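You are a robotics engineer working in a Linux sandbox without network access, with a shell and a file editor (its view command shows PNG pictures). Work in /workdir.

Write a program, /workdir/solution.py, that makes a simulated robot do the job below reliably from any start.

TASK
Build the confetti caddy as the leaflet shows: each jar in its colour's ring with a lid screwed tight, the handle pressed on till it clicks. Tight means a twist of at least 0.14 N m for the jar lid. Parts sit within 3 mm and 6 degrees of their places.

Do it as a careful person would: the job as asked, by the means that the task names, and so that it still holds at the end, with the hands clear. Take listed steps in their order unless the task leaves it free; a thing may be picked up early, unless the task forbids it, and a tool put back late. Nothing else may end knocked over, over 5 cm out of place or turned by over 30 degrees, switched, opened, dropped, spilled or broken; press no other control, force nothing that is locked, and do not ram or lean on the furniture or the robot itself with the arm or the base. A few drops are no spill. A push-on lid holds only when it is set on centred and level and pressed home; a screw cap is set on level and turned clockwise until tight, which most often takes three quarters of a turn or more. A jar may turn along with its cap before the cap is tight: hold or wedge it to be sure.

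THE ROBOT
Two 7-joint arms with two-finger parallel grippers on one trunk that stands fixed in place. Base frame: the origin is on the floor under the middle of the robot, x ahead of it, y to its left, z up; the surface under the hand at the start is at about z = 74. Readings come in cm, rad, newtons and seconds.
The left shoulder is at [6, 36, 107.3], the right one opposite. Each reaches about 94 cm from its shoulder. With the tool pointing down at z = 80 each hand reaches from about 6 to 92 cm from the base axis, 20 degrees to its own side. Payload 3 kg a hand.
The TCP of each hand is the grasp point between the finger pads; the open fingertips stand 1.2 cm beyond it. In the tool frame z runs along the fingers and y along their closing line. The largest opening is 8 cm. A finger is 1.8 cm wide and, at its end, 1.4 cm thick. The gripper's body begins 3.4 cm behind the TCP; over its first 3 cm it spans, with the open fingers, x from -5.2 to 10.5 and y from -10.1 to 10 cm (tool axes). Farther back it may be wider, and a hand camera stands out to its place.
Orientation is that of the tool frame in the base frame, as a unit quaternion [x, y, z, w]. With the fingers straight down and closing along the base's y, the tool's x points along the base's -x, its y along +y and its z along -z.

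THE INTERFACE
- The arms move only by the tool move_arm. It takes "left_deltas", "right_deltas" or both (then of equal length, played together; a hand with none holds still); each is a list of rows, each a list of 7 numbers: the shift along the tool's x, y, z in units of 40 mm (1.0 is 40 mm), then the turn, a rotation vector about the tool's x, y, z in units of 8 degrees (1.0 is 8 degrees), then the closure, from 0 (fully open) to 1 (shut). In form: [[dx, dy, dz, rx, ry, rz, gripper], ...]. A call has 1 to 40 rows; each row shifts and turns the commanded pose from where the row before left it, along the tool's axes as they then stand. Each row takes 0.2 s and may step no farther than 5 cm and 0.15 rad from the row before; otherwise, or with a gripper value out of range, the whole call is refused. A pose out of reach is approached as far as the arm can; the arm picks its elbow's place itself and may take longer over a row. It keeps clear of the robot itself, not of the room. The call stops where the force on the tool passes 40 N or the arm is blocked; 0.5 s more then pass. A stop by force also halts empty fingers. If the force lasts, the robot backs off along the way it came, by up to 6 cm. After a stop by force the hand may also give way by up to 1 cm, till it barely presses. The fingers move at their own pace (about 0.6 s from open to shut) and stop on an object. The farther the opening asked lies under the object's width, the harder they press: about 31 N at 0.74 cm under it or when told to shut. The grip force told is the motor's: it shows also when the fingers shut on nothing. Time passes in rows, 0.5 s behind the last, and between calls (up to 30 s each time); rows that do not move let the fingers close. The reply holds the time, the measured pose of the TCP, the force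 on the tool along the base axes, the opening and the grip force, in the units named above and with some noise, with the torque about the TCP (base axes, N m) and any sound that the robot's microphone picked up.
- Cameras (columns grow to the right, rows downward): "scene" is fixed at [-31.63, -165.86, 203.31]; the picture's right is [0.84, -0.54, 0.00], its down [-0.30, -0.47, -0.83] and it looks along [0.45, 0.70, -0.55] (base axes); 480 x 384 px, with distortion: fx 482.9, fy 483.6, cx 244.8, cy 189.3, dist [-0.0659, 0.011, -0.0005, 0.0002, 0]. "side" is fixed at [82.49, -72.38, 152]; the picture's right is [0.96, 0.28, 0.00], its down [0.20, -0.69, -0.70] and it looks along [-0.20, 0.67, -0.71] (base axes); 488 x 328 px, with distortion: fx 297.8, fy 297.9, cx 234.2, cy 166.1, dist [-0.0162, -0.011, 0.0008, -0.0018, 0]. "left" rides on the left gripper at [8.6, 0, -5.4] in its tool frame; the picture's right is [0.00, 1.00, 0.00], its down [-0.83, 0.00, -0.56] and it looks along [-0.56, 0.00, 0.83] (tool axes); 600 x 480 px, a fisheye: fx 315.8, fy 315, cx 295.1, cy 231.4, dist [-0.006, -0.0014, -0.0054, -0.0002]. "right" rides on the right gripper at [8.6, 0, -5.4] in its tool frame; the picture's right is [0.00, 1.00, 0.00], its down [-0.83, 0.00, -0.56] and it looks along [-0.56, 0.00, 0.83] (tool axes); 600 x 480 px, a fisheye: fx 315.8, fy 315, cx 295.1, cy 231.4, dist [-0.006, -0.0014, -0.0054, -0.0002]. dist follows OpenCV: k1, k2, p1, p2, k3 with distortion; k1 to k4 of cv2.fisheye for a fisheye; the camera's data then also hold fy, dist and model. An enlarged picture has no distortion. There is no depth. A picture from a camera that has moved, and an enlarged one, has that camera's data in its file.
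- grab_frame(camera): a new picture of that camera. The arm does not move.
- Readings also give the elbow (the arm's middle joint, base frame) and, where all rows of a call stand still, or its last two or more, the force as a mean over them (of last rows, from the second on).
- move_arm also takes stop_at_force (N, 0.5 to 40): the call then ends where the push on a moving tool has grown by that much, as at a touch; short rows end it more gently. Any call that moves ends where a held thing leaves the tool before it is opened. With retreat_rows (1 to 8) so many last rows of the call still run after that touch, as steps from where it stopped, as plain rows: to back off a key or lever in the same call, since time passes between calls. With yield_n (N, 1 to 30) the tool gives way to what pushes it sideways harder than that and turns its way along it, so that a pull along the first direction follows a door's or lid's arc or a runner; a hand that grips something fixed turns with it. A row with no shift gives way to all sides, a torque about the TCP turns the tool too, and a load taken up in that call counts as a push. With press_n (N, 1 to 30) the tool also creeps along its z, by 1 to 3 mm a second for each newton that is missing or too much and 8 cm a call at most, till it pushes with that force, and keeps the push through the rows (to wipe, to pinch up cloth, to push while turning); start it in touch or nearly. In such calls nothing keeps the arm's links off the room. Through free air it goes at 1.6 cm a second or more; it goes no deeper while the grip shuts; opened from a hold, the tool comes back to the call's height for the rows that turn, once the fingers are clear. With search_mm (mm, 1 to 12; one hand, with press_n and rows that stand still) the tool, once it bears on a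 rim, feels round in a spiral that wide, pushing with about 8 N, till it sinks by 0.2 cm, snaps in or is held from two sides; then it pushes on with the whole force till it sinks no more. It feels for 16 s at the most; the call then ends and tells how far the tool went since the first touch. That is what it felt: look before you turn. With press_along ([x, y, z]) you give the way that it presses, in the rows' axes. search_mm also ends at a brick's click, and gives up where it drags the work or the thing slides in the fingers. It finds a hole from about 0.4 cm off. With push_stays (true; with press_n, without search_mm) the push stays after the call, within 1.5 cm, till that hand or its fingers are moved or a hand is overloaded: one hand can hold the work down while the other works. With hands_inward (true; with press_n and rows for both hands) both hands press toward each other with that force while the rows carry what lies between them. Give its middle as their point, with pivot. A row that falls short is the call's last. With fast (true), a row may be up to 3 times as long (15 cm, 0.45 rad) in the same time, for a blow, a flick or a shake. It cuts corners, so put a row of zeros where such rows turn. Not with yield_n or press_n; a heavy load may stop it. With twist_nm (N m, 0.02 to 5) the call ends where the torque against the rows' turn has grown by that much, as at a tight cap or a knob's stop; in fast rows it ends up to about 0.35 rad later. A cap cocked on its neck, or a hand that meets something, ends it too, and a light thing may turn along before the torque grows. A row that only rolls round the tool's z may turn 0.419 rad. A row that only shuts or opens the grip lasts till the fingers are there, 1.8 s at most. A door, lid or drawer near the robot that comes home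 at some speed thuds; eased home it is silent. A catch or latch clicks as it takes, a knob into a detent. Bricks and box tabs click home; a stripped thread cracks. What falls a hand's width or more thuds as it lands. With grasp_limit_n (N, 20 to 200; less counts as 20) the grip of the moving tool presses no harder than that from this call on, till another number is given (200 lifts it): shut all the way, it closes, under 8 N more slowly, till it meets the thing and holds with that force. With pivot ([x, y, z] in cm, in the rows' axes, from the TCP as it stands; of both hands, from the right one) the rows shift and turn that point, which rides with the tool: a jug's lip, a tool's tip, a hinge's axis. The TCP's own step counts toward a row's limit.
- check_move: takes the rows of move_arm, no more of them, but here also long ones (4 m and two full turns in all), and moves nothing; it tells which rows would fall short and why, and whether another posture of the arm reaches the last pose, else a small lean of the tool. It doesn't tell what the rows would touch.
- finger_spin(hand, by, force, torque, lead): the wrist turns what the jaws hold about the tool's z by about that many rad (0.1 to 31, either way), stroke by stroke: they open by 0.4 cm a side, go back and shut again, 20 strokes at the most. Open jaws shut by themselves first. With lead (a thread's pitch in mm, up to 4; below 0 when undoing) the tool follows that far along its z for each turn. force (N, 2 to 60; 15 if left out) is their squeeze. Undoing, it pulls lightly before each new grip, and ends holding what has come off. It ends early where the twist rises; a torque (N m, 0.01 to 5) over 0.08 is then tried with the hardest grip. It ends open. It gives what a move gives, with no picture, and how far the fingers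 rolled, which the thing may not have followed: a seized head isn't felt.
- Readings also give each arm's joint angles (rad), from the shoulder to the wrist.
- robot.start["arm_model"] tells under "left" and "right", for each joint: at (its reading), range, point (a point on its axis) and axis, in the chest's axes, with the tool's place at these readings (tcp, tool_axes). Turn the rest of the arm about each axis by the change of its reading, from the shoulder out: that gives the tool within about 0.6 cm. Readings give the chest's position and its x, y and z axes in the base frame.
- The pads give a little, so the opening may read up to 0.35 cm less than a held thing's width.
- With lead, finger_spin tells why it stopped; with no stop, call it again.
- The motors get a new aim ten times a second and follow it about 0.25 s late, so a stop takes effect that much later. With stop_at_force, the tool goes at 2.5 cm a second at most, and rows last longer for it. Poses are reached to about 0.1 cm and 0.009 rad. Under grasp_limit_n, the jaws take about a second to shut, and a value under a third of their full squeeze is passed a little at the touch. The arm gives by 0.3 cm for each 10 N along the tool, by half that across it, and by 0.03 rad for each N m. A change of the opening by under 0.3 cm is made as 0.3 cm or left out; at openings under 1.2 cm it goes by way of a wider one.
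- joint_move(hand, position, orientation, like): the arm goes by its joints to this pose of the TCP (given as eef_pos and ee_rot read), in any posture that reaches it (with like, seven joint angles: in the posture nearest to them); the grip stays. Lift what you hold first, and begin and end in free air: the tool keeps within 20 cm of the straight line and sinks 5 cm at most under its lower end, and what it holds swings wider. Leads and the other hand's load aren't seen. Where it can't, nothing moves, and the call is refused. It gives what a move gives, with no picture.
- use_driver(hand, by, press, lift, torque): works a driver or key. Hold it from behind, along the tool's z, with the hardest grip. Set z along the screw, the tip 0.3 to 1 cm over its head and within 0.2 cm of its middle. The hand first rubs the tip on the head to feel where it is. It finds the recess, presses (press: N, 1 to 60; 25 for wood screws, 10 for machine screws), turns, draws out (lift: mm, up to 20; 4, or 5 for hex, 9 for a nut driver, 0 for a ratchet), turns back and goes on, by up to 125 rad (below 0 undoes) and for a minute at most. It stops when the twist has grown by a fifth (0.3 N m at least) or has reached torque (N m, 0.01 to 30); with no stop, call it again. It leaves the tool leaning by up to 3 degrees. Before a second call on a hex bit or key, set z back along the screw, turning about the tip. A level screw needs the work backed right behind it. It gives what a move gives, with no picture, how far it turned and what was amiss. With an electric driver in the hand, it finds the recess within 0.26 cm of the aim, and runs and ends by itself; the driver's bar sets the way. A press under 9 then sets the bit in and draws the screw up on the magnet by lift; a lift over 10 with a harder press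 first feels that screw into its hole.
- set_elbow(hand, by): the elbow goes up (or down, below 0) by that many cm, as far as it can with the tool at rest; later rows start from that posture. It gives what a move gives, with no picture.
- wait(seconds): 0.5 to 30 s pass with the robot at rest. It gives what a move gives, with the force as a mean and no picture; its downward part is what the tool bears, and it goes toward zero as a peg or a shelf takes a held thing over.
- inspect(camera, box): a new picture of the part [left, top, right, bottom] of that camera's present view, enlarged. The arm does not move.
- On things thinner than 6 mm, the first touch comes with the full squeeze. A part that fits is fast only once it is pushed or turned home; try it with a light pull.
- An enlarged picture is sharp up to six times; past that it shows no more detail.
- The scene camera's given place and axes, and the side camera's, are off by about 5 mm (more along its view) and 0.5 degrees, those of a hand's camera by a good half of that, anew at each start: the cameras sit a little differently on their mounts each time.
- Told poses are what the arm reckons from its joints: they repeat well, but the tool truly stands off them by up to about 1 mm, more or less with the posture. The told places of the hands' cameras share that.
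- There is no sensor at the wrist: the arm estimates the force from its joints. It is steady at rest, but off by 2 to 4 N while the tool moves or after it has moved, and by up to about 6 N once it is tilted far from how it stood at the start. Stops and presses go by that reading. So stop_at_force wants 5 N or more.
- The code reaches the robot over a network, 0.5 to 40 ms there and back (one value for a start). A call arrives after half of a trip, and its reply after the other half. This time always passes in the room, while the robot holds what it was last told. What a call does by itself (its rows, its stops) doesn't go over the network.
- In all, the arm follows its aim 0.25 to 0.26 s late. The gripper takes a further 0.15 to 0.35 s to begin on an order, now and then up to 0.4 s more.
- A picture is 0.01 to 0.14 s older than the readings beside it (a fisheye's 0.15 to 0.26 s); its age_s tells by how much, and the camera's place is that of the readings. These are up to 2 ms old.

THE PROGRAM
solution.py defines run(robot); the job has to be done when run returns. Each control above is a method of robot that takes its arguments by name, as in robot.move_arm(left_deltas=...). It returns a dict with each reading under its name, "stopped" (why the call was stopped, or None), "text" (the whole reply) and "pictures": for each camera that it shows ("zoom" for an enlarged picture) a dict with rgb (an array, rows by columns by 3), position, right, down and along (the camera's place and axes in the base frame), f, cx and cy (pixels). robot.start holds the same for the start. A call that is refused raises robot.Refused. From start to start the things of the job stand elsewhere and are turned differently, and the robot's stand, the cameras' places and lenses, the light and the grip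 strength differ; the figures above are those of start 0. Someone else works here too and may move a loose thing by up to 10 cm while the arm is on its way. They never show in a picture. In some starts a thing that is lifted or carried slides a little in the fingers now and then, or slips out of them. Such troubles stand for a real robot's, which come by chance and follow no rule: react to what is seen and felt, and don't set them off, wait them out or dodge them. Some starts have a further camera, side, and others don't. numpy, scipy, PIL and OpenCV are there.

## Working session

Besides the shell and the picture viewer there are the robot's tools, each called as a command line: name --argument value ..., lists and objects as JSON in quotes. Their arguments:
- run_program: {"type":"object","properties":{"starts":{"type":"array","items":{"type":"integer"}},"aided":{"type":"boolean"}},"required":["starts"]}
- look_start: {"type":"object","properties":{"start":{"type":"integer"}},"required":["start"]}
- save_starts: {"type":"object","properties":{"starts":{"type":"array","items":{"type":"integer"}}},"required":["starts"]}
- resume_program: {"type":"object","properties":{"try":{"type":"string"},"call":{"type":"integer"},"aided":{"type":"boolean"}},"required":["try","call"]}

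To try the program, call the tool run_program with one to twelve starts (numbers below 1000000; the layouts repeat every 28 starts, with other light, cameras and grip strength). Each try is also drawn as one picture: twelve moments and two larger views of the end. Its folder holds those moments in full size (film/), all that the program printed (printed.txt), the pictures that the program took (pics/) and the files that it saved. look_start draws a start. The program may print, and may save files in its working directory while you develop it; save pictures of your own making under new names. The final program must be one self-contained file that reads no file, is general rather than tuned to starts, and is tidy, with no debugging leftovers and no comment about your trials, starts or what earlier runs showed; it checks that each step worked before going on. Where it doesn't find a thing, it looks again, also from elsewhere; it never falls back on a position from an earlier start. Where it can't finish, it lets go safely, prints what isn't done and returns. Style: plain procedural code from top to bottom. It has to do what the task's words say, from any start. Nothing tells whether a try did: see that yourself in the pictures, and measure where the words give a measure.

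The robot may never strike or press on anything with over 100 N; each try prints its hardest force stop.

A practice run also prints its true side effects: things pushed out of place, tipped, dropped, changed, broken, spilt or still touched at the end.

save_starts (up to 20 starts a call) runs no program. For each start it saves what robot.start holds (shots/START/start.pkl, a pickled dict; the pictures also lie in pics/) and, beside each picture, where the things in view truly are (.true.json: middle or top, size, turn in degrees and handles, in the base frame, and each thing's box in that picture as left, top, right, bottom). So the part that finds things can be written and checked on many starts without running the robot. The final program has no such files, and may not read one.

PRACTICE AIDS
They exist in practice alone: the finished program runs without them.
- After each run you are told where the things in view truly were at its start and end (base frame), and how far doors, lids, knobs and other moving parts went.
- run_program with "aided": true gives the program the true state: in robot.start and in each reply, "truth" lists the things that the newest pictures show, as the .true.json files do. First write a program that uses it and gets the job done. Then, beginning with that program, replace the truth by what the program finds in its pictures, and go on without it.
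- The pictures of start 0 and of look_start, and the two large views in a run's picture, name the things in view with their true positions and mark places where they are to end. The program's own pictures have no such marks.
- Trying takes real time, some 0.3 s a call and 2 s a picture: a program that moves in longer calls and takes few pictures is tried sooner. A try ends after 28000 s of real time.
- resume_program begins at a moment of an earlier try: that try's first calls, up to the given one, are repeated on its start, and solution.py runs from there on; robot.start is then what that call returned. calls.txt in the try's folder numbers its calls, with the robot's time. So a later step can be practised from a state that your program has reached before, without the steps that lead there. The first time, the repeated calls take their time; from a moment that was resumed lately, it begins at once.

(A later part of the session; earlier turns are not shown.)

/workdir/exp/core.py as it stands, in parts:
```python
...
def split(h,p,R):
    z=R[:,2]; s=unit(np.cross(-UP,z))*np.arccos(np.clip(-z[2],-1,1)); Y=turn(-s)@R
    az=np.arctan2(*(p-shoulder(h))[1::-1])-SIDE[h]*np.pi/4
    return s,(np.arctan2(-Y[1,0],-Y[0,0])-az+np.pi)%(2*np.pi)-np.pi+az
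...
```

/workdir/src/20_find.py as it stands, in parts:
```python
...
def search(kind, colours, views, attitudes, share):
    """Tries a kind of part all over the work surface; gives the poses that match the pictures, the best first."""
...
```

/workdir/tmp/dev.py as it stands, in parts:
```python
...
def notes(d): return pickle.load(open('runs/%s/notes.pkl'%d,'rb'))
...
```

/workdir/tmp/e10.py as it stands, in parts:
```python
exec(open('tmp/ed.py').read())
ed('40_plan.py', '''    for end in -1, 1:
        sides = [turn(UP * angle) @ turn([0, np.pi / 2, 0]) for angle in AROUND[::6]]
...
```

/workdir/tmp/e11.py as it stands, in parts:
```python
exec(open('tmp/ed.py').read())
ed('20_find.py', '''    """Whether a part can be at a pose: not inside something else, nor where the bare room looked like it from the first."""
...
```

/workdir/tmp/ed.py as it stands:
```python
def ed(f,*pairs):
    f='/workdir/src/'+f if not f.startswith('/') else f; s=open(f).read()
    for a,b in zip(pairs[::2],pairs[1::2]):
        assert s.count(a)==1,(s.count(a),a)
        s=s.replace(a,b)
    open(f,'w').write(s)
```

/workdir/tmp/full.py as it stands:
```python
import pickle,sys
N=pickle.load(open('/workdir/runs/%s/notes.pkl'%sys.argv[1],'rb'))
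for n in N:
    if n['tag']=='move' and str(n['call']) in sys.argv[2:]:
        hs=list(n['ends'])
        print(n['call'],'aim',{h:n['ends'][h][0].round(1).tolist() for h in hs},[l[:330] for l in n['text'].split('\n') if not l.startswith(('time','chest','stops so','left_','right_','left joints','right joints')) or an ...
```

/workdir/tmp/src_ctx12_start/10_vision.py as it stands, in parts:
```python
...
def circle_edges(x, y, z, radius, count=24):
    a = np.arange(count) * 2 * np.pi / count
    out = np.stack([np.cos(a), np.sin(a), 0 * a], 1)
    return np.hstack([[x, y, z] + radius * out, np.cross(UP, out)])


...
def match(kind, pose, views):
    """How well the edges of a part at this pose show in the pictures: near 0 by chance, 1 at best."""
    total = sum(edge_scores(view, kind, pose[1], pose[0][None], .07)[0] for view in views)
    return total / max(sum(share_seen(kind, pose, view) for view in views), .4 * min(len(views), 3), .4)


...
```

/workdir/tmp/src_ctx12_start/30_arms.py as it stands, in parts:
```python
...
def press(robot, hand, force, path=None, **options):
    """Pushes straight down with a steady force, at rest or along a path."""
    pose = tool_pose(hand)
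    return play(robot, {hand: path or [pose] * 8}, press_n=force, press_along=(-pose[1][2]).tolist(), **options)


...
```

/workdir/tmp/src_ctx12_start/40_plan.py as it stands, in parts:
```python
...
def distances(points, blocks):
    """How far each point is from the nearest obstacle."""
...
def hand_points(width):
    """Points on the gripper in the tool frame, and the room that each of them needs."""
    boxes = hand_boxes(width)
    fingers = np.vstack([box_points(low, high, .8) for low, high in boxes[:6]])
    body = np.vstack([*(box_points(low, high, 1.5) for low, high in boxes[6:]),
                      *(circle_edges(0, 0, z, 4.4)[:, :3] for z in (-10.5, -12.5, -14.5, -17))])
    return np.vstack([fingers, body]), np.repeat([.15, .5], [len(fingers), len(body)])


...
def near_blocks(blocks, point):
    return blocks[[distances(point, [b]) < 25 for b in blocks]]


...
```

```bash
cd /workdir; export OMP_NUM_THREADS=1; python tmp/drops.py 037 | cut -c1-175
```

```text
037_start30
  c322 lid lid [-8.9 -6.1 89.6] -> [('lid', [-9.3, -6.7, 75.5], 0), ('handle', [-15.5, 0.2, 76.2], 86)] known 20
  c719 scoop scoop [-12.9  28.8  88.2] -> [] known 19
       c782 no part for the scoop is in sight and in reach
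       c844 no part for the scoop is in sight and in reach
       GAVE UP scoop
  c919 pen pen [-13.5  -1.5  90.6] -> [('pen', [-18.3, -17.0, 75.3], 89)] known 19
  c1039 handle handle [-15.6  -0.3  76.8] -> [] known 19
037_start31
  c99 pillar pillar [-5.1 -5.3 83.6] -> [('pillar', [-4.8, -6.0, 77.5], 89)] known 20
  c237 jar pink jar [-5.1 -2.9 87.2] -> [('pink jar', [-4.8, -8.3, 84.7], 0)] known 20
  c375 jar blue jar [ 17.6 -15.5  92. ] -> [('blue jar', [19.1, -15.4, 78.7], 35)] known 20
       c402 no part for the blue jar is in sight and in reach
       c428 no part for the blue jar is in sight and in reach
       GAVE UP blue jar
  c530 closed jar green jar [-2.6 -7.5 93.2] -> [('green jar', [15.0, -10.7, 76.5], 81)] known 20
  c742 lid lid [ -4.3 -12.2  89.7] -> [('lid', [-2.4, -10.7, 81.0], 0)] known 20
  c813 closed jar silver jar [-11.9  -1.4  97. ] -> [('silver jar', [-10.5, 1.9, 79.3], 0)] known 20
  c853 closed jar silver jar [-10.7   2.   87.4] -> [] known 20
  c975 pen pen [-14.5  19.3  90.5] -> [('pen', [-14.4, 16.9, 75.5], 89)] known 20
       c1083 the pen did not go home
  c1090 REAL None  -> [('pen', [-1.0, -39.7, 75.5], 89)] known 20
       c1178 the pen did not go home
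       GAVE UP pen
  c1246 handle handle [-2.4 -1.7 92.9] -> [('handle', [-20.0, 18.9, 75.8], 95)] known 20
037_start39
       c140 the pillar did not stay where it was put
  c239 REAL None  -> [('blue jar', [17.4, -12.1, 78.5], 0)] known 20
       c276 the fingers missed the blue jar
       c313 the fingers missed the blue jar
       GAVE UP blue jar
  c370 jar white jar [ 10.4 -29.8  84.4] -> [] known 20
       c371 the white jar did not come along
  c581 closed jar white jar [-12.9  -0.2  86.8] -> [('white jar', [-15.4, 8.1, 76.7], 90), ('handle', [-9.6, 19.1, 76.2], 86)] known 20
  c717 closed jar gold jar [-11.4  -1.6  88.8] -> [('gold jar', [-10.7, -1.5, 79.2], 0)] known 20
  c781 closed jar gold jar [-7.6  2.3 90.8] -> [('gold jar', [-16.3, 0.1, 76.7], 90)] known 20
  c965 pen pen [-14.   12.1  90.5] -> [('pen', [-12.6, 7.7, 75.5], 90)] known 20
037_start40
  c163 REAL None  -> [] known 20
       c163 the plate did not come along
  c224 jar pink jar [  0.3 -29.1  91.1] -> [('pink jar', [0.2, -36.6, 76.7], 89)] known 20
  c551 closed jar white jar [-14.   -1.7  97. ] -> [('white jar', [-13.8, -1.7, 79.3], 0)] known 20
  c783 pen pen [-13.3   0.1  88.4] -> [('pen', [-14.0, -5.6, 75.6], 90)] known 20
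  c839 REAL None  -> [('pen', [-11.5, -23.9, 75.4], 89)] known 20
       c839 the pen did not come along
  c919 handle handle [-14.5  -9.9  82. ] -> [('handle', [-13.7, -11.6, 76.2], 85)] known 20
037_start53
  c221 jar blue jar [ 3.4 -0.1 86.7] -> [('handle', [-15.5, -0.1, 76.2], 86)] known 20
  c352 closed jar pink jar [-10.1   4.1  93. ] -> [('pink jar', [-11.8, 9.5, 76.8], 91)] known 20
  c392 closed jar pink jar [-11.9   9.7  93.2] -> [] known 20
  c432 closed jar pink jar [-11.7   9.3  93.2] -> [] known 20
       GAVE UP pink jar
  c528 lid lid [-11.7 -24.7  89.6] -> [('lid', [-11.0, -23.0, 75.5], 0)] known 20
  c577 closed jar green jar [-8.9  1.9 92.9] -> [('pink jar', [-9.4, 10.2, 76.7], 90), ('green jar', [-13.3, 7.4, 76.8], 91), ('handle', [-17.0, -1.8, 76.3], 86)] known 20
       c647 no part for the green jar is in sight and in reach
  c754 lid lid [-15.5 -37.6  84.3] -> [] known 20
  c853 closed jar gold jar [-3.4  0.1 87.3] -> [] known 20
       c854 the gold jar did not come along
  c940 lid lid [-15.2 -29.2  89.2] -> [('lid', [-13.5, -27.4, 75.6], 2)] known 20
  c1051 pen pen [-15.   29.8  90.5] -> [('pen', [-15.2, 33.3, 80.4], 0)] known 20
       c1087 the fingers met something beside the pen
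       c1122 the fingers met something beside the pen
       GAVE UP pen
  c1181 handle handle [-16.5  10.6  82.2] -> [('handle', [-17.4, 12.1, 76.2], 86)] known 20
037_start54
  c123 pillar pillar [-6.8 22.  83.5] -> [('handle', [-15.0, -4.3, 76.2], 86), ('pillar', [-8.6, 26.2, 76.6], 63)] known 20
       c191 the pillar is not where it was
       c313 no part for the pillar 3 is in sight and in reach
       c381 the pillar is not where it was
       c443 no part for the pillar 3 is in sight and in reach
       c513 the pillar is not where it was
       c580 no part for the pillar 3 is in sight and in reach
       c642 no part for the pillar 3 is in sight and in reach
037_start55
  c99 pillar pillar [-7.8 35.3 83.6] -> [('pillar', [-13.4, 24.2, 75.7], 87), ('pillar', [-12.9, 30.0, 75.6], 89)] known 20
       c199 the pillar does not sit in the fingers as it should
  c291 jar pink jar [ 2.8 -6.9 91.2] -> [('pink jar', [-0.5, -17.5, 76.7], 89)] known 20
  c369 jar white jar [ 3.8 -8.5 93.2] -> [('white jar', [4.8, -10.9, 85.1], 9)] known 20
  c466 jar gold jar [ -6.3 -13.1  91.2] -> [('pink jar', [-1.6, -17.9, 76.7], 89), ('gold jar', [-9.2, -19.9, 76.7], 89), ('silver jar', [-5.5, -3.6, 85.1], 41), ('lid', [-4.9
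       c535 a jar beside the lid has moved
       c608 a jar beside the lid has moved
       c679 a jar beside the lid has moved
       c755 a jar beside the lid has moved
       c828 a jar beside the lid has moved
037_start56
  c271 jar silver jar [  7.2 -32.9  87.3] -> [('lid', [6.0, -41.7, 75.5], 0)] known 20
  c329 lid lid [-15.8 -15.8  80.3] -> [] known 20
       c330 the lid did not come along
  c690 scoop scoop [-9.9 24.6 88.1] -> [('scoop', [-10.1, 24.7, 80.0], 0)] known 20
       c766 the fingers met something beside the handle
  c826 handle handle [-15.9  -8.9  82.6] -> [('handle', [-14.4, -10.6, 76.2], 86)] known 20
  c867 REAL None  -> [('handle', [-15.1, -16.2, 76.2], 86)] known 20
       GAVE UP handle
       c895 end
```

```bash
cd /workdir && export OMP_NUM_THREADS=1; python tmp/notes.py 037_start55 280 540 way,trouble,survey,drop,done,touch | cut -c1-200; python - <<'E'
exec(open('tmp/dev.py').read())
N=notes('037_start55'); last={}
b=[n for n in N if n['tag']=='survey'][0]['scene']['base'][0]*[1,1,0]
for n in N:
    for t in n.get('truth') or []:
        if 'jar' in t[0] and 'lid' not in t[0] and n['call']>280:
            p=np.array(t[1])
            if t[0] not in last or np.linalg.norm(p-last[t[0]])>2.5: print(n['call'],t[0].split()[0],(p-b).round(1),t[3],end=' | '); last[t[0]]=p
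E
```

```text
291 584s drop kind=jar name=pink jar at=[76.7 -1.2 91.2] base=[73.7  5.6 76.6]
292 585s trouble text=the right arm did not get to its aim: the held thing left the tool (test)
318 611s survey [73.87  5.78 76.74] pillar* pillar* pillar* plate* pillar* scoop pen pink j blue j green  gold j silver white  lid lid lid lid lid lid handle
318 611s way blue jar right cost 1.0 15/-59>14/30 to blue jar arc 7 h4.8
335 677s touch blue jar left -0.01
338 680s done name=blue jar text=
338 680s way green jar right cost 0.3 7/0>7/45 to green jar arc 12 h4.6
354 738s touch green jar left 0.06
357 740s done name=green jar text=
357 740s way white jar right cost 0.6 15/0>14/15 to white jar arc 10 h4.8
369 788s drop kind=jar name=white jar at=[77.7 -2.7 93.2] base=[73.9  5.8 76.7]
370 789s trouble text=the right arm did not get to its aim: the held thing left the tool (test)
434 895s survey [73.87  5.79 76.81] pillar* pillar* pillar* plate* pillar* blue j* green * scoop pen pink j gold j silver lid lid lid lid lid lid handle white 
434 895s way white jar right cost 0.6 6/-49>7/30 to white jar arc 10 h4.6
451 958s touch white jar left 0.02
454 961s done name=white jar text=
454 961s way gold jar right cost 0.1 0/0>0/-44 to gold jar arc 20 h4.7
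466 1009s drop kind=jar name=gold jar at=[67.6 -7.3 91.2] base=[73.9  5.8 76.8]
467 1010s trouble text=the right arm did not get to its aim: the held thing left the tool (test)
530 1114s survey [73.86  5.78 76.86] pillar* pillar* pillar* plate* pillar* blue j* green * white * scoop pen pink j gold j lid lid lid lid lid handle silver lid
530 1114s way lid right cost 30.5 44/-109>24/142 to None arc 2 h0.5
535 1160s trouble text=a jar beside the lid has moved
282 white [ 10.9 -23.4  79.2] 0 | 282 gold [ -7.8 -20.5  79.2] 0 | 282 silver [-14.7 -23.5  79.2] 0 | 282 pink [  1.3 -40.8  79.2] 0 | 282 blue [-21.9 -35.   78.4] 0 | 282 green [ -1.8 -34.4  79.2] 0 | 290 pink [  1.7 -40.4  85.1] 0 | 318 pink [ -1.7 -17.9  76.7] 90 | 330 blue [-21.8 -34.9  84.4] 1 | 332 blue [ 3.4  0.1 87.1] 0 | 338 blue [ 3.4 -0.1 81. ] 0 | 349 green [ -1.9 -34.3  85.1] 0 | 351 green [ 3.6 -6.2 87.3] 0 | 357 green [ 3.6 -6.2 81. ] 0 | 368 white [ 10.9 -23.2  85.1] 0 | 397 white [  4.7 -11.   84.8] 9 | 446 white [  4.7 -11.   90.8] 9 | 448 white [-3.3  6.2 87.3] 1 | 454 white [-3.3  6.3 81. ] 0 | 465 gold [ -8.  -20.5  85.1] 0 | 494 gold [ -9.4 -20.   76.6] 90 | 494 silver [-38.7  -0.6   1.9] 90 | 
```

View /workdir/runs/037_start55/film.png

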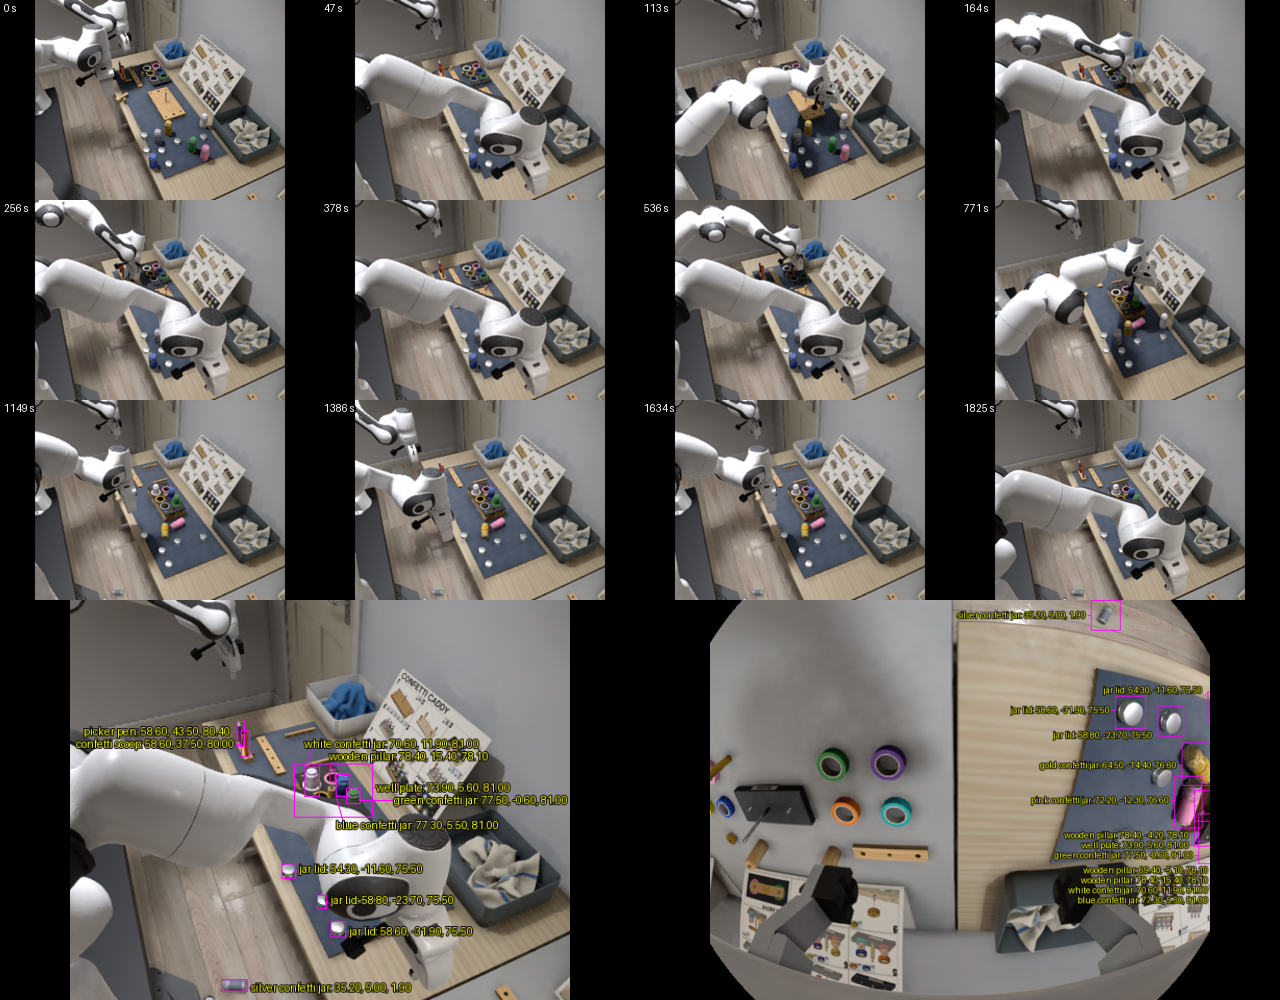

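```bash
cd /workdir && export OMP_NUM_THREADS=1; python tmp/notes.py 037_start39 225 316 way,trouble,hold,refit,move,neighbour | grep -v "refit jar.*pic\(10[0-9]\|11[0-9]\|12[0-9]\) err.*XX" | cut -c1-220; python tmp/full.py 037_start39 239 275 276 | cut -c1-500
```

```text
225 414s move {'right': [0.0, -0.01, 0.0]} {} 
226 416s move {'right': [-0.02, -0.01, -0.01]} {} 
227 416s refit jar d[-0.   -0.05  0.  ] 0.4° q0.77 seen1.00 pic89 err[ 0.03 -0.1   0.02]
227 416s way blue jar right cost 0.1 0/0>0/44 to blue jar arc 20 h4.7
228 419s move {'right': [-0.02, 0.01, -0.03]} {} 
229 421s move {'right': [0.1, -0.02, 0.01]} {} 
230 421s neighbour jar q0.72
230 421s neighbour jar q0.87
230 421s neighbour jar q0.69
231 421s refit jar d[ 0.03 -0.01 -0.  ] 0.0° q0.76 seen1.00 pic91 err[ 0.05 -0.1  -0.  ]
232 423s move {'right': [0.06, 0.09, -0.04]} {} 
233 423s refit jar d[0.   0.01 0.  ] 0.0° q0.78 seen1.00 pic92 err[ 0.05 -0.09 -0.  ]
234 425s move {'right': [-0.03, -0.07, -0.02]} {} 
235 426s move {'right': [-0.02, -0.02, 0.04]} {'stop_at_force': 7} 
236 428s move {'right': [0.0, 0.01, 0.01]} {} 
237 431s move {'right': [-0.02, -0.02, 0.04]} {'stop_at_force': 20} 
238 431s hold jar d[ 0.01 -0.04 -0.01] 0.3° q0.70 seen0.88 pic93 err[ 0.04 -0.04 -0.07] [0.63 0.7  0.7  0.63 0.7  0.61]
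239 434s move {'right': [2.8, -14.36, 4.06]} {} stopped in row 5 (right hand): the held thing left the tool; the commanded pose is now the
239 434s trouble text=the right arm did not get to its aim: stopped in row 5 (right hand): the held thing left the tool; the commanded pose is now the
240 436s move {'left': [-0.01, 0.04, -0.02]} {} 
241 437s move {'left': [-0.02, -0.02, 0.06]} {} 
242 438s move {'right': [0.0, 0.0, 0.0]} {} 
243 439s move {'right': [0.0, -0.01, 0.03]} {} 
244 440s move {'left': [-0.02, -0.03, -0.02]} {} 
245 442s move {'left': [-0.01, 0.0, 0.01]} {} 
246 445s move {'right': [0.05, -0.04, -0.04]} {} 
247 447s move {'right': [0.0, 0.0, 0.05]} {} 
248 449s move {'left': [0.08, 0.03, 0.11], 'right': [0.03, 0.08, 0.11]} {} 
251 451s move {'left': [0.01, -0.12, 0.04], 'right': [-0.0, 0.08, 0.02]} {} 
254 452s move {'left': [0.08, -0.07, -0.08], 'right': [-0.01, 0.0, -0.05]} {} 
257 454s move {'left': [-0.2, -0.03, -0.01], 'right': [0.01, 0.05, 0.13]} {} 
260 456s move {'left': [0.02, 0.0, 0.0], 'right': [-0.09, -0.04, -0.07]} {} 
263 457s move {'left': [0.0, -0.05, 0.01], 'right': [0.0, -0.04, 0.01]} {} 
265 457s refit jar d[ 0.01 -0.1   0.03] 0.0° q0.51 seen1.00 pic105 err[ 0.01 -0.04  0.03]
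265 457s way blue jar right cost 0.2 7/0>7/44 to blue jar arc 20 h4.6
266 492s move {'left': [0.03, -0.04, -0.08]} {} 
267 493s move {'right': [0.0, 0.0, 0.0]} {} 
268 497s move {'right': [0.0, -0.0, 0.14]} {} 
270 497s refit jar d[-0.18 -0.11 -0.03] 0.0° q0.54 seen1.00 pic107 err[-0.07 -0.07  0.07]
271 499s move {'right': [-0.02, 0.04, -0.0]} {} 
272 499s refit jar d[-0.01  0.01 -0.03] 0.0° q0.54 seen1.00 pic108 err[-0.08 -0.06  0.04]
273 500s move {'right': [0.01, 0.05, 0.06]} {} 
274 502s move {'right': [0.07, -0.09, -0.02]} {'stop_at_force': 7} 
275 503s move {'right': [0.0, 0.01, -0.05]} {} 
276 505s move {'right': [0.0, 0.0, 0.0]} {} 
276 505s trouble text=the fingers missed the blue jar
277 505s move {'left': [0.0, 0.0, 0.0]} {} 
278 506s move {'left': [-0.03, -0.02, 0.03]} {} 
279 507s move {'right': [0.0, 0.0, -0.01]} {} 
280 509s move {'right': [-0.12, -0.04, 0.05]} {} 
281 511s move {'left': [-0.05, 0.03, -0.04]} {} 
282 511s move {'left': [0.01, -0.01, 0.01]} {} 
283 515s move {'right': [0.12, -0.06, -0.15]} {} 
284 516s move {'right': [0.0, 0.0, 0.0]} {} 
285 518s move {'left': [0.01, -0.03, -0.01], 'right': [0.04, 0.04, 0.12]} {} 
288 520s move {'left': [0.06, -0.05, 0.01], 'right': [0.09, -0.08, -0.14]} {} 
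291 521s move {'left': [0.04, -0.01, -0.02], 'right': [0.01, 0.04, 0.03]} {} 
294 524s move {'left': [0.02, 0.02, 0.06], 'right': [-0.11, -0.04, 0.03]} {} 
297 525s move {'left': [0.0, -0.06, -0.05], 'right': [-0.04, 0.02, -0.01]} {} 
300 527s move {'left': [-0.05, 0.04, -0.04], 'right': [0.05, -0.06, 0.03]} {} 
302 527s refit jar d[ 0.01 -0.08  0.  ] 0.0° q0.52 seen1.00 pic120 err[ 0.05 -0.02  0.02]
302 527s way blue jar right cost 0.2 7/0>7/44 to blue jar arc 20 h4.6
303 552s move {'left': [-0.06, 0.02, -0.18]} {} 
304 553s move {'right': [0.0, 0.01, 0.0]} {} 
305 557s move {'right': [-0.03, 0.04, 0.01]} {} 
307 557s refit jar d[-0.21 -0.08 -0.03] 0.0° q0.55 seen1.00 pic122 err[-0.07 -0.02  0.07]
308 559s move {'right': [-0.03, -0.02, 0.02]} {} 
309 559s refit jar d[ 0.03 -0.   -0.04] 0.0° q0.54 seen1.00 pic123 err[-0.04 -0.02  0.03]
310 560s move {'right': [0.05, -0.05, -0.03]} {} 
311 562s move {'right': [0.02, 0.06, -0.02]} {'stop_at_force': 7} 
312 563s move {'right': [0.0, 0.01, 0.0]} {} 
313 564s move {'right': [0.0, 0.0, 0.0]} {} 
313 564s trouble text=the fingers missed the blue jar
314 565s move {'left': [0.0, 0.0, 0.0]} {} 
315 566s move {'left': [0.02, -0.01, 0.04]} {} 
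316 567s move {'right': [0.0, 0.0, -0.01]} {} 
239 aim {'right': [67.3, -4.5, 91.9]} ['right_eef_pos: [70.15, -18.84, 95.95]', 'right_ee_rot: [-0.049, 0.999, -0.001, 0.004]', 'right_ft_force: [0.1, -1.2, -0.5]', 'right_gripper_width: 0.0', 'right_joint angles: [0.38, 0.461, -0.134, 1.73, 0.068, 0.949, 0.124]', 'heard: thud', 'hardest press of base, trunk or arm so far: 63 N', 'stopped in row 5 (right hand): the held thing left the tool; the commanded pose is now the measured one']
275 aim {'right': [81.2, -16.8, 83.1]} ['right_eef_pos: [81.16, -16.74, 83.02]', 'right_ee_rot: [-0.001, 0.998, -0.004, 0.065]', 'right_ft_force: [1.0, -1.3, -0.9]', 'right_gripper_width: 3.6', 'right_joint angles: [0.3, 0.956, -0.061, 1.255, 0.014, 0.806, 0.258]', 'hardest press of base, trunk or arm so far: 63 N']
276 aim {'right': [81.2, -16.7, 83.0]} ['right_eef_pos: [81.16, -16.74, 83.02]', 'right_ee_rot: [-0.001, 0.998, -0.004, 0.065]', 'right_ft_force: [0.8, -1.4, -1.2]', 'right_gripper_width: 4.19', 'right_joint angles: [0.3, 0.956, -0.061, 1.255, 0.014, 0.806, 0.258]', 'hardest press of base, trunk or arm so far: 63 N']
```

```bash
cd /workdir && export OMP_NUM_THREADS=1; cat > tmp/hard.py <<'E'
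import sys,glob,pickle,re,numpy as np
for pre in sys.argv[1:]:
  for f in sorted(glob.glob('runs/%s_start*/notes.pkl'%pre)):
    N=pickle.load(open(f,'rb')); last=0; w=None
    for n in N:
        if n['tag']=='way': w=n
        if n['tag']=='move':
            m=re.search(r'hardest press[^:]*: (\d+)',n['text'])
            if m and int(m[1])>last:
                last=int(m[1]); print(f[5:-10],'c%d'%n['call'],last,'N',w and w['name'],{h:(t[0].round(1).tolist(),t[1][:,2].round(2).tolist()) for h,t in n['tools'].items()},n['options'],(n['stopped'] or '')[:60])
E
python tmp/hard.py 031 032 033 034 035 036 037; python - <<'E'
exec(open('tmp/dev.py').read())
N=notes('037_start39')
print([t for n in N if n['tag']=='refit' and n['call']==272 for t in n['truth'] if 'blue' in t[0]])
E
```

```text
034_start26 c415 41 N pillar {'right': ([64.0, -1.2, 78.5], [0.17, 0.76, -0.63])} {'stop_at_force': 7} 
034_start26 c416 48 N pillar {'right': ([64.2, -1.1, 78.6], [0.17, 0.76, -0.63])} {} stopped in row 1 (right hand): the arm was blocked (forearm 
037_start39 c127 47 N pillar {'right': ([59.4, 7.5, 80.1], [0.47, -0.79, -0.4])} {'stop_at_force': 7} stopped in row 10 (right hand): the arm was blocked (hand on
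037_start39 c129 48 N pillar {'right': ([60.3, 8.6, 79.6], [0.48, -0.77, -0.42])} {'press_n': 12, 'press_along': [-0.9086699768487267, 0.052762901959607755, 0.41416777922785764], 'search_mm': 3} stopped in row 8 (right hand): the arm was blocked (hand on 
037_start39 c134 63 N pillar {'right': ([62.0, 10.0, 79.0], [0.49, -0.74, -0.45])} {'press_n': 10, 'press_along': [-0.8841889145778168, 0.14253256846299256, 0.44485326824138777]} stopped in row 3 (right hand): the arm was blocked (hand on 
[('blue confetti jar', [81.2, -16.6, 78.4], 34.0, 180)]
```

```bash
cd /workdir && export OMP_NUM_THREADS=1; python tmp/notes.py 037_start39 47 170 way,trouble,hold,touch,search,survey,done | cut -c1-220; python tmp/full.py 037_start39 126 127 129 134 | cut -c1-700; python tmp/full.py 034_start26 416 | cut -c1-700; python tmp/notes.py 034_start26 380 420 way,trouble | cut -c1-200
```

```text
49 59s survey [63.93 -4.53 76.57] plate scoop pen pink j blue j green  gold j silver white  lid lid lid lid lid lid handle pillar pillar pillar pillar
49 59s way pillar right cost 0.2 7/0>7/60 to pillar 1 arc 6 h1.1
61 108s hold pillar d[-0.02 -0.05  0.01] 1.1° q0.88 seen0.73 pic32 err[-0.02 -0.09 -0.03] [0.74 0.83 0.88 0.73 0.77 0.84]
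63 112s hold pillar d[-0.07 -0.14  0.02] 0.1° q0.67 seen0.66 pic33 err[ 0.02 -0.11 -0.01] [0.38 0.61 0.67 0.67 0.63 0.6 ]
66 117s touch pillar 1 left -0.02
69 120s done name=pillar 1 text=
69 120s way pillar left cost 0.0 0/15>0/0 to pillar 2 arc 10 h1.1
81 140s hold pillar d[ 0.05 -0.   -0.03] 0.6° q0.80 seen0.69 pic39 err[0.12 0.05 0.12] [0.77 0.78 0.84 0.82 0.77 0.8 ]
83 143s hold pillar d[0. 0. 0.] 0.0° q0.78 seen0.69 pic40 err[ 0.13 -0.04  0.07] [0.78 0.84 0.86 0.84 0.86 0.78]
86 149s touch pillar 2 left -0.01
89 151s done name=pillar 2 text=
89 151s way pillar left cost 0.4 0/-135>0/-44 to pillar 3 arc 6 h1.1
100 169s hold pillar d[ 0.    0.07 -0.01] 0.9° q0.66 seen0.69 pic46 err[-0.02  0.09  0.09] [0.54 0.66 0.65 0.65 0.65 0.61]
102 174s hold pillar d[0. 0. 0.] 0.0° q0.73 seen0.72 pic47 err[-0.02 -0.01  0.08] [0.73 0.76 0.76 0.78 0.72 0.77]
105 179s touch pillar 3 left -0.03
108 182s done name=pillar 3 text=
108 182s way pillar right cost 8.0 14/-7>67/120 to pillar 4 arc 1 h0.5
120 206s hold pillar d[-0.   -0.06 -0.01] 0.2° q0.67 seen0.62 pic53 err[-0.   -0.1   0.06] [0.61 0.67]
123 216s hold pillar d[0. 0. 0.] 0.0° q0.42 seen0.61 pic54 err[0.02 0.06 0.03] [0.42 0.49]
127 221s touch pillar 4 left 1.56
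130 232s search pillar 4 left 1.07
133 238s search pillar 4 left 0.40
136 243s search pillar 4 left 0.32
140 246s trouble text=the pillar did not stay where it was put
166 272s survey [63.9  -4.46 76.58] pillar* pillar* pillar* plate scoop pen pink j blue j green  gold j silver white  lid lid lid lid lid lid handle pillar
166 272s way pillar right cost 6.7 11/83>45/119 to pillar 4 arc 6 h0.6
126 aim {'right': [58.9, 7.0, 80.1]} ['right_eef_pos: [58.98, 7.13, 80.29]', 'right_ee_rot: [0.724, -0.415, 0.48, 0.271]', 'right_ft_force: [-1.4, 0.7, -1.0]', 'right_gripper_width: 1.45', 'right_joint angles: [0.864, 1.162, 0.138, 1.105, -1.115, 1.655, -0.749]', 'the right wrist leant on something, up to 19 N']
127 aim {'right': [59.0, 7.1, 78.0]} ['right_eef_pos: [59.45, 7.54, 80.12]', 'right_ee_rot: [0.723, -0.422, 0.479, 0.263]', 'right_ft_force: [-0.1, 1.2, -0.2]', 'right_gripper_width: 1.45', 'right_joint angles: [0.866, 1.182, 0.133, 1.072, -1.114, 1.649, -0.745]', 'the right wrist leant on something, up to 47 N', 'hardest press of base, trunk or arm so far: 47 N', 'stopped in row 10 (right hand): the arm was blocked (hand on something outside); the commanded pose is now the measured one']
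129 aim {'right': [60.0, 8.1, 79.8]} ['right_eef_pos: [60.34, 8.62, 79.59]', 'right_ee_rot: [0.718, -0.441, 0.481, 0.242]', 'right_ft_force: [-2.0, 1.4, -2.3]', 'right_gripper_width: 1.45', 'right_joint angles: [0.878, 1.234, 0.115, 0.981, -1.1, 1.634, -0.73]', 'the right tool went since the first touch: [0.07, 0.16, -0.03]', 'the right wrist leant on something, up to 48 N', 'hardest press of base, trunk or arm so far: 48 N', 'stopped in row 8 (right hand): the arm was blocked (hand on something outside); the commanded pose is now the measured one']
134 aim {'right': [61.7, 9.8, 79.0]} ['right_eef_pos: [62.03, 10.01, 78.98]', 'right_ee_rot: [0.712, -0.468, 0.48, 0.207]', 'right_ft_force: [-0.4, -0.4, -0.8]', 'right_gripper_width: 1.42', 'right_joint angles: [0.887, 1.323, 0.094, 0.824, -1.082, 1.609, -0.721]', 'the right wrist leant on something, up to 64 N', 'hardest press of base, trunk or arm so far: 63 N', 'stopped in row 3 (right hand): the arm was blocked (hand on something outside); the commanded pose is now the measured one']
416 aim {'right': [64.0, -1.2, 78.5]} ['right_eef_pos: [64.18, -1.14, 78.61]', 'right_ee_rot: [0.721, 0.541, 0.33, -0.279]', 'right_ft_force: [-0.5, 3.4, -2.4]', 'right_gripper_width: 2.82', 'right_joint angles: [-0.635, 1.532, 1.072, 1.84, -1.196, 0.213, -3.63]', 'the right forearm leant on something, up to 48 N', 'hardest press of base, trunk or arm so far: 48 N', 'stopped in row 1 (right hand): the arm was blocked (forearm on something outside); the commanded pose is now the measured one']
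391 733s way pillar right cost 6.8 37/70>52/-104 to pillar 3 arc 3 h0.6
418 830s trouble text=the pillar did not stay where it was put
```

```bash
cd /workdir && export OMP_NUM_THREADS=1; cat > tmp/hard.py <<'E'
import sys,glob,pickle,re,numpy as np
for pre in sys.argv[1:]:
  for f in sorted(glob.glob('runs/%s_start*/notes.pkl'%pre)):
    N=pickle.load(open(f,'rb')); last=-99; w=None
    for n in N:
        if n['tag']=='way': w=n
        if n['tag']=='survey': b=n['scene']['base'][0]*[1,1,0]
        if n['tag']=='move':
            m=re.findall(r'the (\w+ \w+) (?:leant|struck|touch\w*|bump\w*|hit)[^\n]*?(\d+) N',n['text'])
            if m:
                if n['call']>last+12: print(f[5:-10],'c%d'%n['call'],m,w and w['name'],{h:((t[0]-b).round(1).tolist(),t[1][:,2].round(2).tolist()) for h,t in n['tools'].items()},list(n['options']),(n['stopped'] or '')[:60])
                last=n['call']
E
python tmp/hard.py 031 032 033 034 035 036 037; python - <<'E'
import glob,pickle,re,collections
c=collections.Counter()
for f in glob.glob('runs/03[4-7]_start*/notes.pkl'):
    for n in pickle.load(open(f,'rb')):
        if n['tag']=='move':
            for l in n['text'].splitlines():
                if not re.match(r'(left|right)_|time|chest|truth',l): c[re.sub(r'-?[\d.]+','#',l)[:110]]+=1
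for k,v in c.most_common(45): print(v,k)
E
```

```text
034_start26 c411 [('right forearm', '28')] pillar {'right': ([-5.1, -11.6, 79.0], [0.19, 0.75, -0.63])} ['press_n', 'press_along', 'search_mm'] 
037_start39 c125 [('right wrist', '13')] pillar {'right': ([-4.9, 11.7, 80.4], [0.48, -0.79, -0.39])} [] 
8559 right joints allow a turn about the tool's z of: [#, #]
8045 left joints allow a turn about the tool's z of: [#, #]
1306 stops so far: #
1305 hardest press of base, trunk or arm so far: # N
1125 stops so far: #, the hardest at # N
433 stopped in row # (right hand): the force on the tool changed by as much as was asked; the commanded pose now l
357 stopped in row # (left hand): the force on the tool changed by as much as was asked; the commanded pose now li
30 the right tool went since the first touch: [#, #, #]
29 the left tool went since the first touch: [#, #, #]
17 heard: snap
16 heard: thud
14 the right wrist leant on something, up to # N
10 stopped in row # (right hand): the held thing left the tool; the commanded pose is now the measured one
10 stopped in row # (left hand): the held thing left the tool; the commanded pose is now the measured one
9 stopped in row # (left hand): it sank and bears again, or is held from two sides; the commanded pose is now th
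9 left hand out of reach, approached as far as the arm can: row # (row #: joint #, # at its end (# is at the sho
6 stopped in row # (right hand): it sank and bears again, or is held from two sides; the commanded pose is now t
6 stopped in row # (right hand): the arm was blocked (hand on something outside); the commanded pose is now the 
6 the right forearm leant on something, up to # N
4 stopped in row # (left hand): the force on the tool passed its limit at # N (the readings are from after the s
4 left hand out of reach, approached as far as the arm can: row # (row #: joint # at its end (# is at the should
2 stopped in row # (right hand): the force on the tool passed its limit at # N (the readings are from after the 
2 stopped in row # (right hand): the arm was blocked (forearm on something outside); the commanded pose is now t
1 heard: thud, thud, thud
1 heard: thud, thud
```

```bash
cd /workdir && export OMP_NUM_THREADS=1; python - <<'E'
exec(open('tmp/ed.py').read())
ed('30_arms.py', "*(circle_edges(0, 0, z, 4.4)[:, :3] for z in (-10.5, -12.5, -14.5, -17))])", "*(circle_edges(0, 0, z, 4.4)[:, :3] for z in (-10.5, -12.5, -14.5, -17, -20, -23, -26, -29))])")
ed('40_plan.py', "distances(point, [b]) < 25", "distances(point, [b]) < 33")
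E
python tmp/notes.py 037_start31 1000 1182 way,trouble,hold,touch,search,refit,mark | grep -v "refit closed\|refit scoop" | awk '/search/{c++; if(c>2) next} !/search/{c=0} {print}' | cut -c1-220
```

```text
1002 2201s way pen left cost 15.7 22/92>22/0 to None arc 1 h2.9
1007 2242s refit pen d[-0.13  0.03 -0.09] 0.3° q0.85 seen1.00 pic378 err[-0.18  0.04  0.  ]
1009 2243s refit pen d[ 0.04 -0.02 -0.02] 0.5° q0.80 seen0.93 pic379 err[-0.14  0.03 -0.01]
1014 2251s hold pen d[-0.   -0.01  0.02] 0.3° q0.90 seen0.59 pic380 err[-0.03  0.04 -0.05] [0.87 0.9  0.87 0.87]
1016 2259s hold pen d[0. 0. 0.] 0.0° q0.88 seen0.57 pic381 err[0.03 0.07 0.01] [0.88 0.89 0.89 0.78]
1018 2263s touch None left 0.00
1021 2266s refit pen d[-0.06  0.08  0.03] 0.0° q0.82 seen0.97 pic382 err[0.02 0.01 0.02]
1021 2266s way pen right cost 6.5 45/179>45/75 to pen arc 6 h3.2
1027 2283s refit pen d[-0.04  0.01  0.1 ] 1.5° q0.92 seen1.00 pic384 err[-0.01  0.01  0.12]
1029 2285s refit pen d[ 0.01 -0.01  0.11] 1.1° q0.92 seen1.00 pic385 err[0.   0.   0.22]
1034 2292s hold pen d[ 0.    0.06 -0.05] 0.7° q0.87 seen0.80 pic386 err[-0.    0.07  0.16] [0.8  0.87 0.87]
1036 2302s hold pen d[0. 0. 0.] 0.0° q0.88 seen0.74 pic387 err[-0.01 -0.16  0.09] [0.88 0.9  0.9  0.91]
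1037 2302s mark tool hole d[ 0.03 -0.01 -0.  ] 0.0° q0.88 seen1.00 pic388
1039 2307s touch pen left 4.52
1042 2328s search pen left 4.33
1045 2349s search pen left 4.11
1083 2418s trouble text=the pen did not go home
1088 2425s hold pen d[-0.04  0.11  0.05] 0.6° q0.77 seen0.83 pic389 err[-0.13  0.05 -0.37] [0.55 0.77 0.86 0.85 0.86]
1115 2465s way pen right cost 7.1 36/57>52/75 to pen arc 6 h3.2
1120 2502s refit pen d[-0.03  0.17  0.  ] 1.1° q0.92 seen1.00 pic403 err[0.11 0.13 0.06]
1122 2503s refit pen d[ 0.02  0.   -0.01] 1.0° q0.93 seen1.00 pic404 err[0.13 0.13 0.05]
1127 2511s hold pen d[-0.01  0.02 -0.02] 0.4° q0.92 seen0.84 pic405 err[0.15 0.18 0.08] [0.9  0.92 0.92 0.94 0.92 0.9 ]
1129 2518s hold pen d[0. 0. 0.] 0.0° q0.78 seen0.79 pic406 err[ 0.04 -0.06  0.23] [0.78 0.81 0.83 0.89 0.85 0.85]
1130 2518s mark tool hole d[0.03 0.07 0.  ] 0.0° q0.79 seen1.00 pic407
1132 2523s touch pen left 4.66
1135 2544s search pen left 4.46
1138 2564s search pen left 4.30
1178 2651s trouble text=the pen did not go homeTraceback (most recent call last):
  File "<stdin>", line 2, in <module>
  File "<string>", line 4, in ed
AssertionError: (0, '*(circle_edges(0, 0, z, 4.4)[:, :3] for z in (-10.5, -12.5, -14.5, -17))])')
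```

```bash
cd /workdir && export OMP_NUM_THREADS=1; python tmp/notes.py 037_start53 1050 1125 way,trouble,hold,touch,search,refit,mark | grep -v "refit closed\|refit scoop" | cut -c1-220; python tmp/full.py 037_start53 1087 | cut -c1-500; python tmp/notes.py 037_start56 745 770 way,trouble,hold,touch,search,refit,mark | cut -c1-220;  python tmp/full.py 037_start56 766 | cut -c1-500; python tmp/notes.py 037_start55 180 200 way,trouble,hold,touch,search,refit,mark | cut -c1-220
```

```text
1050 2143s hold pen d[0. 0. 0.] 0.0° q0.78 seen0.86 pic375 err[ 0.1  -0.03  0.08] [0.78 0.76 0.8  0.79 0.81 0.59]
1052 2148s trouble text=the left arm did not get to its aim: the held thing left the tool (test)
1078 2170s way pen left cost 0.2 0/0>0/-89 to pen arc 20 h3.2
1083 2201s refit pen d[-0.23  0.02  0.  ] 0.0° q0.49 seen1.00 pic389
1085 2202s refit pen d[0.15 0.01 0.01] 0.0° q0.52 seen1.00 pic390
1087 2206s trouble text=the fingers met something beside the pen
1113 2227s way pen left cost 0.2 0/0>0/-89 to pen arc 20 h3.2
1118 2256s refit pen d[-0.25  0.    0.  ] 0.0° q0.50 seen1.00 pic404
1120 2258s refit pen d[0.03 0.01 0.01] 0.0° q0.51 seen1.00 pic405
1122 2262s trouble text=the fingers met something beside the pen
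1087 aim {'left': [48.7, 33.7, 83.7]} ['left_eef_pos: [48.7, 33.74, 84.58]', 'left_ee_rot: [0.004, 1.0, -0.001, 0.0]', 'left_ft_force: [-0.4, -1.4, 3.0]', 'left_gripper_width: 2.36', 'left_joint angles: [0.267, 0.119, -0.202, 2.639, 0.065, 0.387, -0.002]', "stopped in row 12 (left hand): the force on the tool changed by as much as was asked; the commanded pose now lies on the row's line, as far along as the tool got"]
745 1546s refit pen d[-0.    0.01  0.02] 0.0° q0.77 seen1.00 pic264 err[ 0.06 -0.09  0.05]
750 1555s hold pen d[-0.01 -0.06 -0.02] 0.7° q0.89 seen0.74 pic265 err[ 0.08 -0.1   0.04] [0.85 0.89 0.88 0.91 0.93 0.87]
752 1563s hold pen d[0. 0. 0.] 0.0° q0.82 seen0.74 pic266 err[ 0.09 -0.05  0.07] [0.82 0.84 0.57 0.85 0.84 0.89]
753 1563s mark tool hole d[-0.04  0.02  0.  ] 0.0° q0.85 seen1.00 pic267
755 1573s touch pen left -0.05
758 1576s refit pen d[ 0.13 -0.08  0.02] 0.1° q0.68 seen1.00 pic268 err[ 0.25 -0.19  0.08]
758 1576s way handle left cost 11.5 41/-9>45/-15 to None arc 1 h0.2
762 1585s refit handle d[-0.1  -0.08 -0.86] 1.5° q0.69 seen0.88 pic270
764 1586s refit handle d[ 0.4  -0.02  0.06] 5.4° q0.74 seen1.00 pic271
766 1590s trouble text=the fingers met something beside the handle
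766 aim {'left': [58.1, 14.0, 76.4]} ['left_eef_pos: [58.0, 14.2, 77.01]', 'left_ee_rot: [0.018, 0.946, -0.13, -0.297]', 'left_ft_force: [0.8, 3.6, 0.3]', 'left_gripper_width: 2.77', 'left_joint angles: [0.131, 0.81, 0.168, 1.677, 0.29, 1.211, 0.063]', "stopped in row 9 (left hand): the force on the tool changed by as much as was asked; the commanded pose now lies on the row's line, as far along as the tool got"]
181 368s touch None left -0.01
184 371s refit pillar d[-0.07  0.01  0.04] 0.3° q0.82 seen1.00 pic77 err[-0.11 -0.01  0.02]
184 371s way pillar right cost 7.2 29/0>59/149 to pillar 3 arc 1 h0.5
189 384s refit pillar d[0.15 0.31 0.01] 0.7° q0.88 seen1.00 pic79 err[0.04 0.31 0.02]
191 386s refit pillar d[ 0.02 -0.01  0.03] 0.3° q0.80 seen1.00 pic80 err[0.07 0.29 0.06]
196 394s hold pillar d[0.   0.24 0.03] 0.2° q0.81 seen0.79 pic81 err[0.12 0.3  0.06] [0.19 0.81]
199 403s hold pillar d[0. 0. 0.] 0.0° q0.17 seen0.68 pic82 err[-0.15 -0.21 -0.02] [0.17 0.32]
199 403s trouble text=the pillar does not sit in the fingers as it should
```

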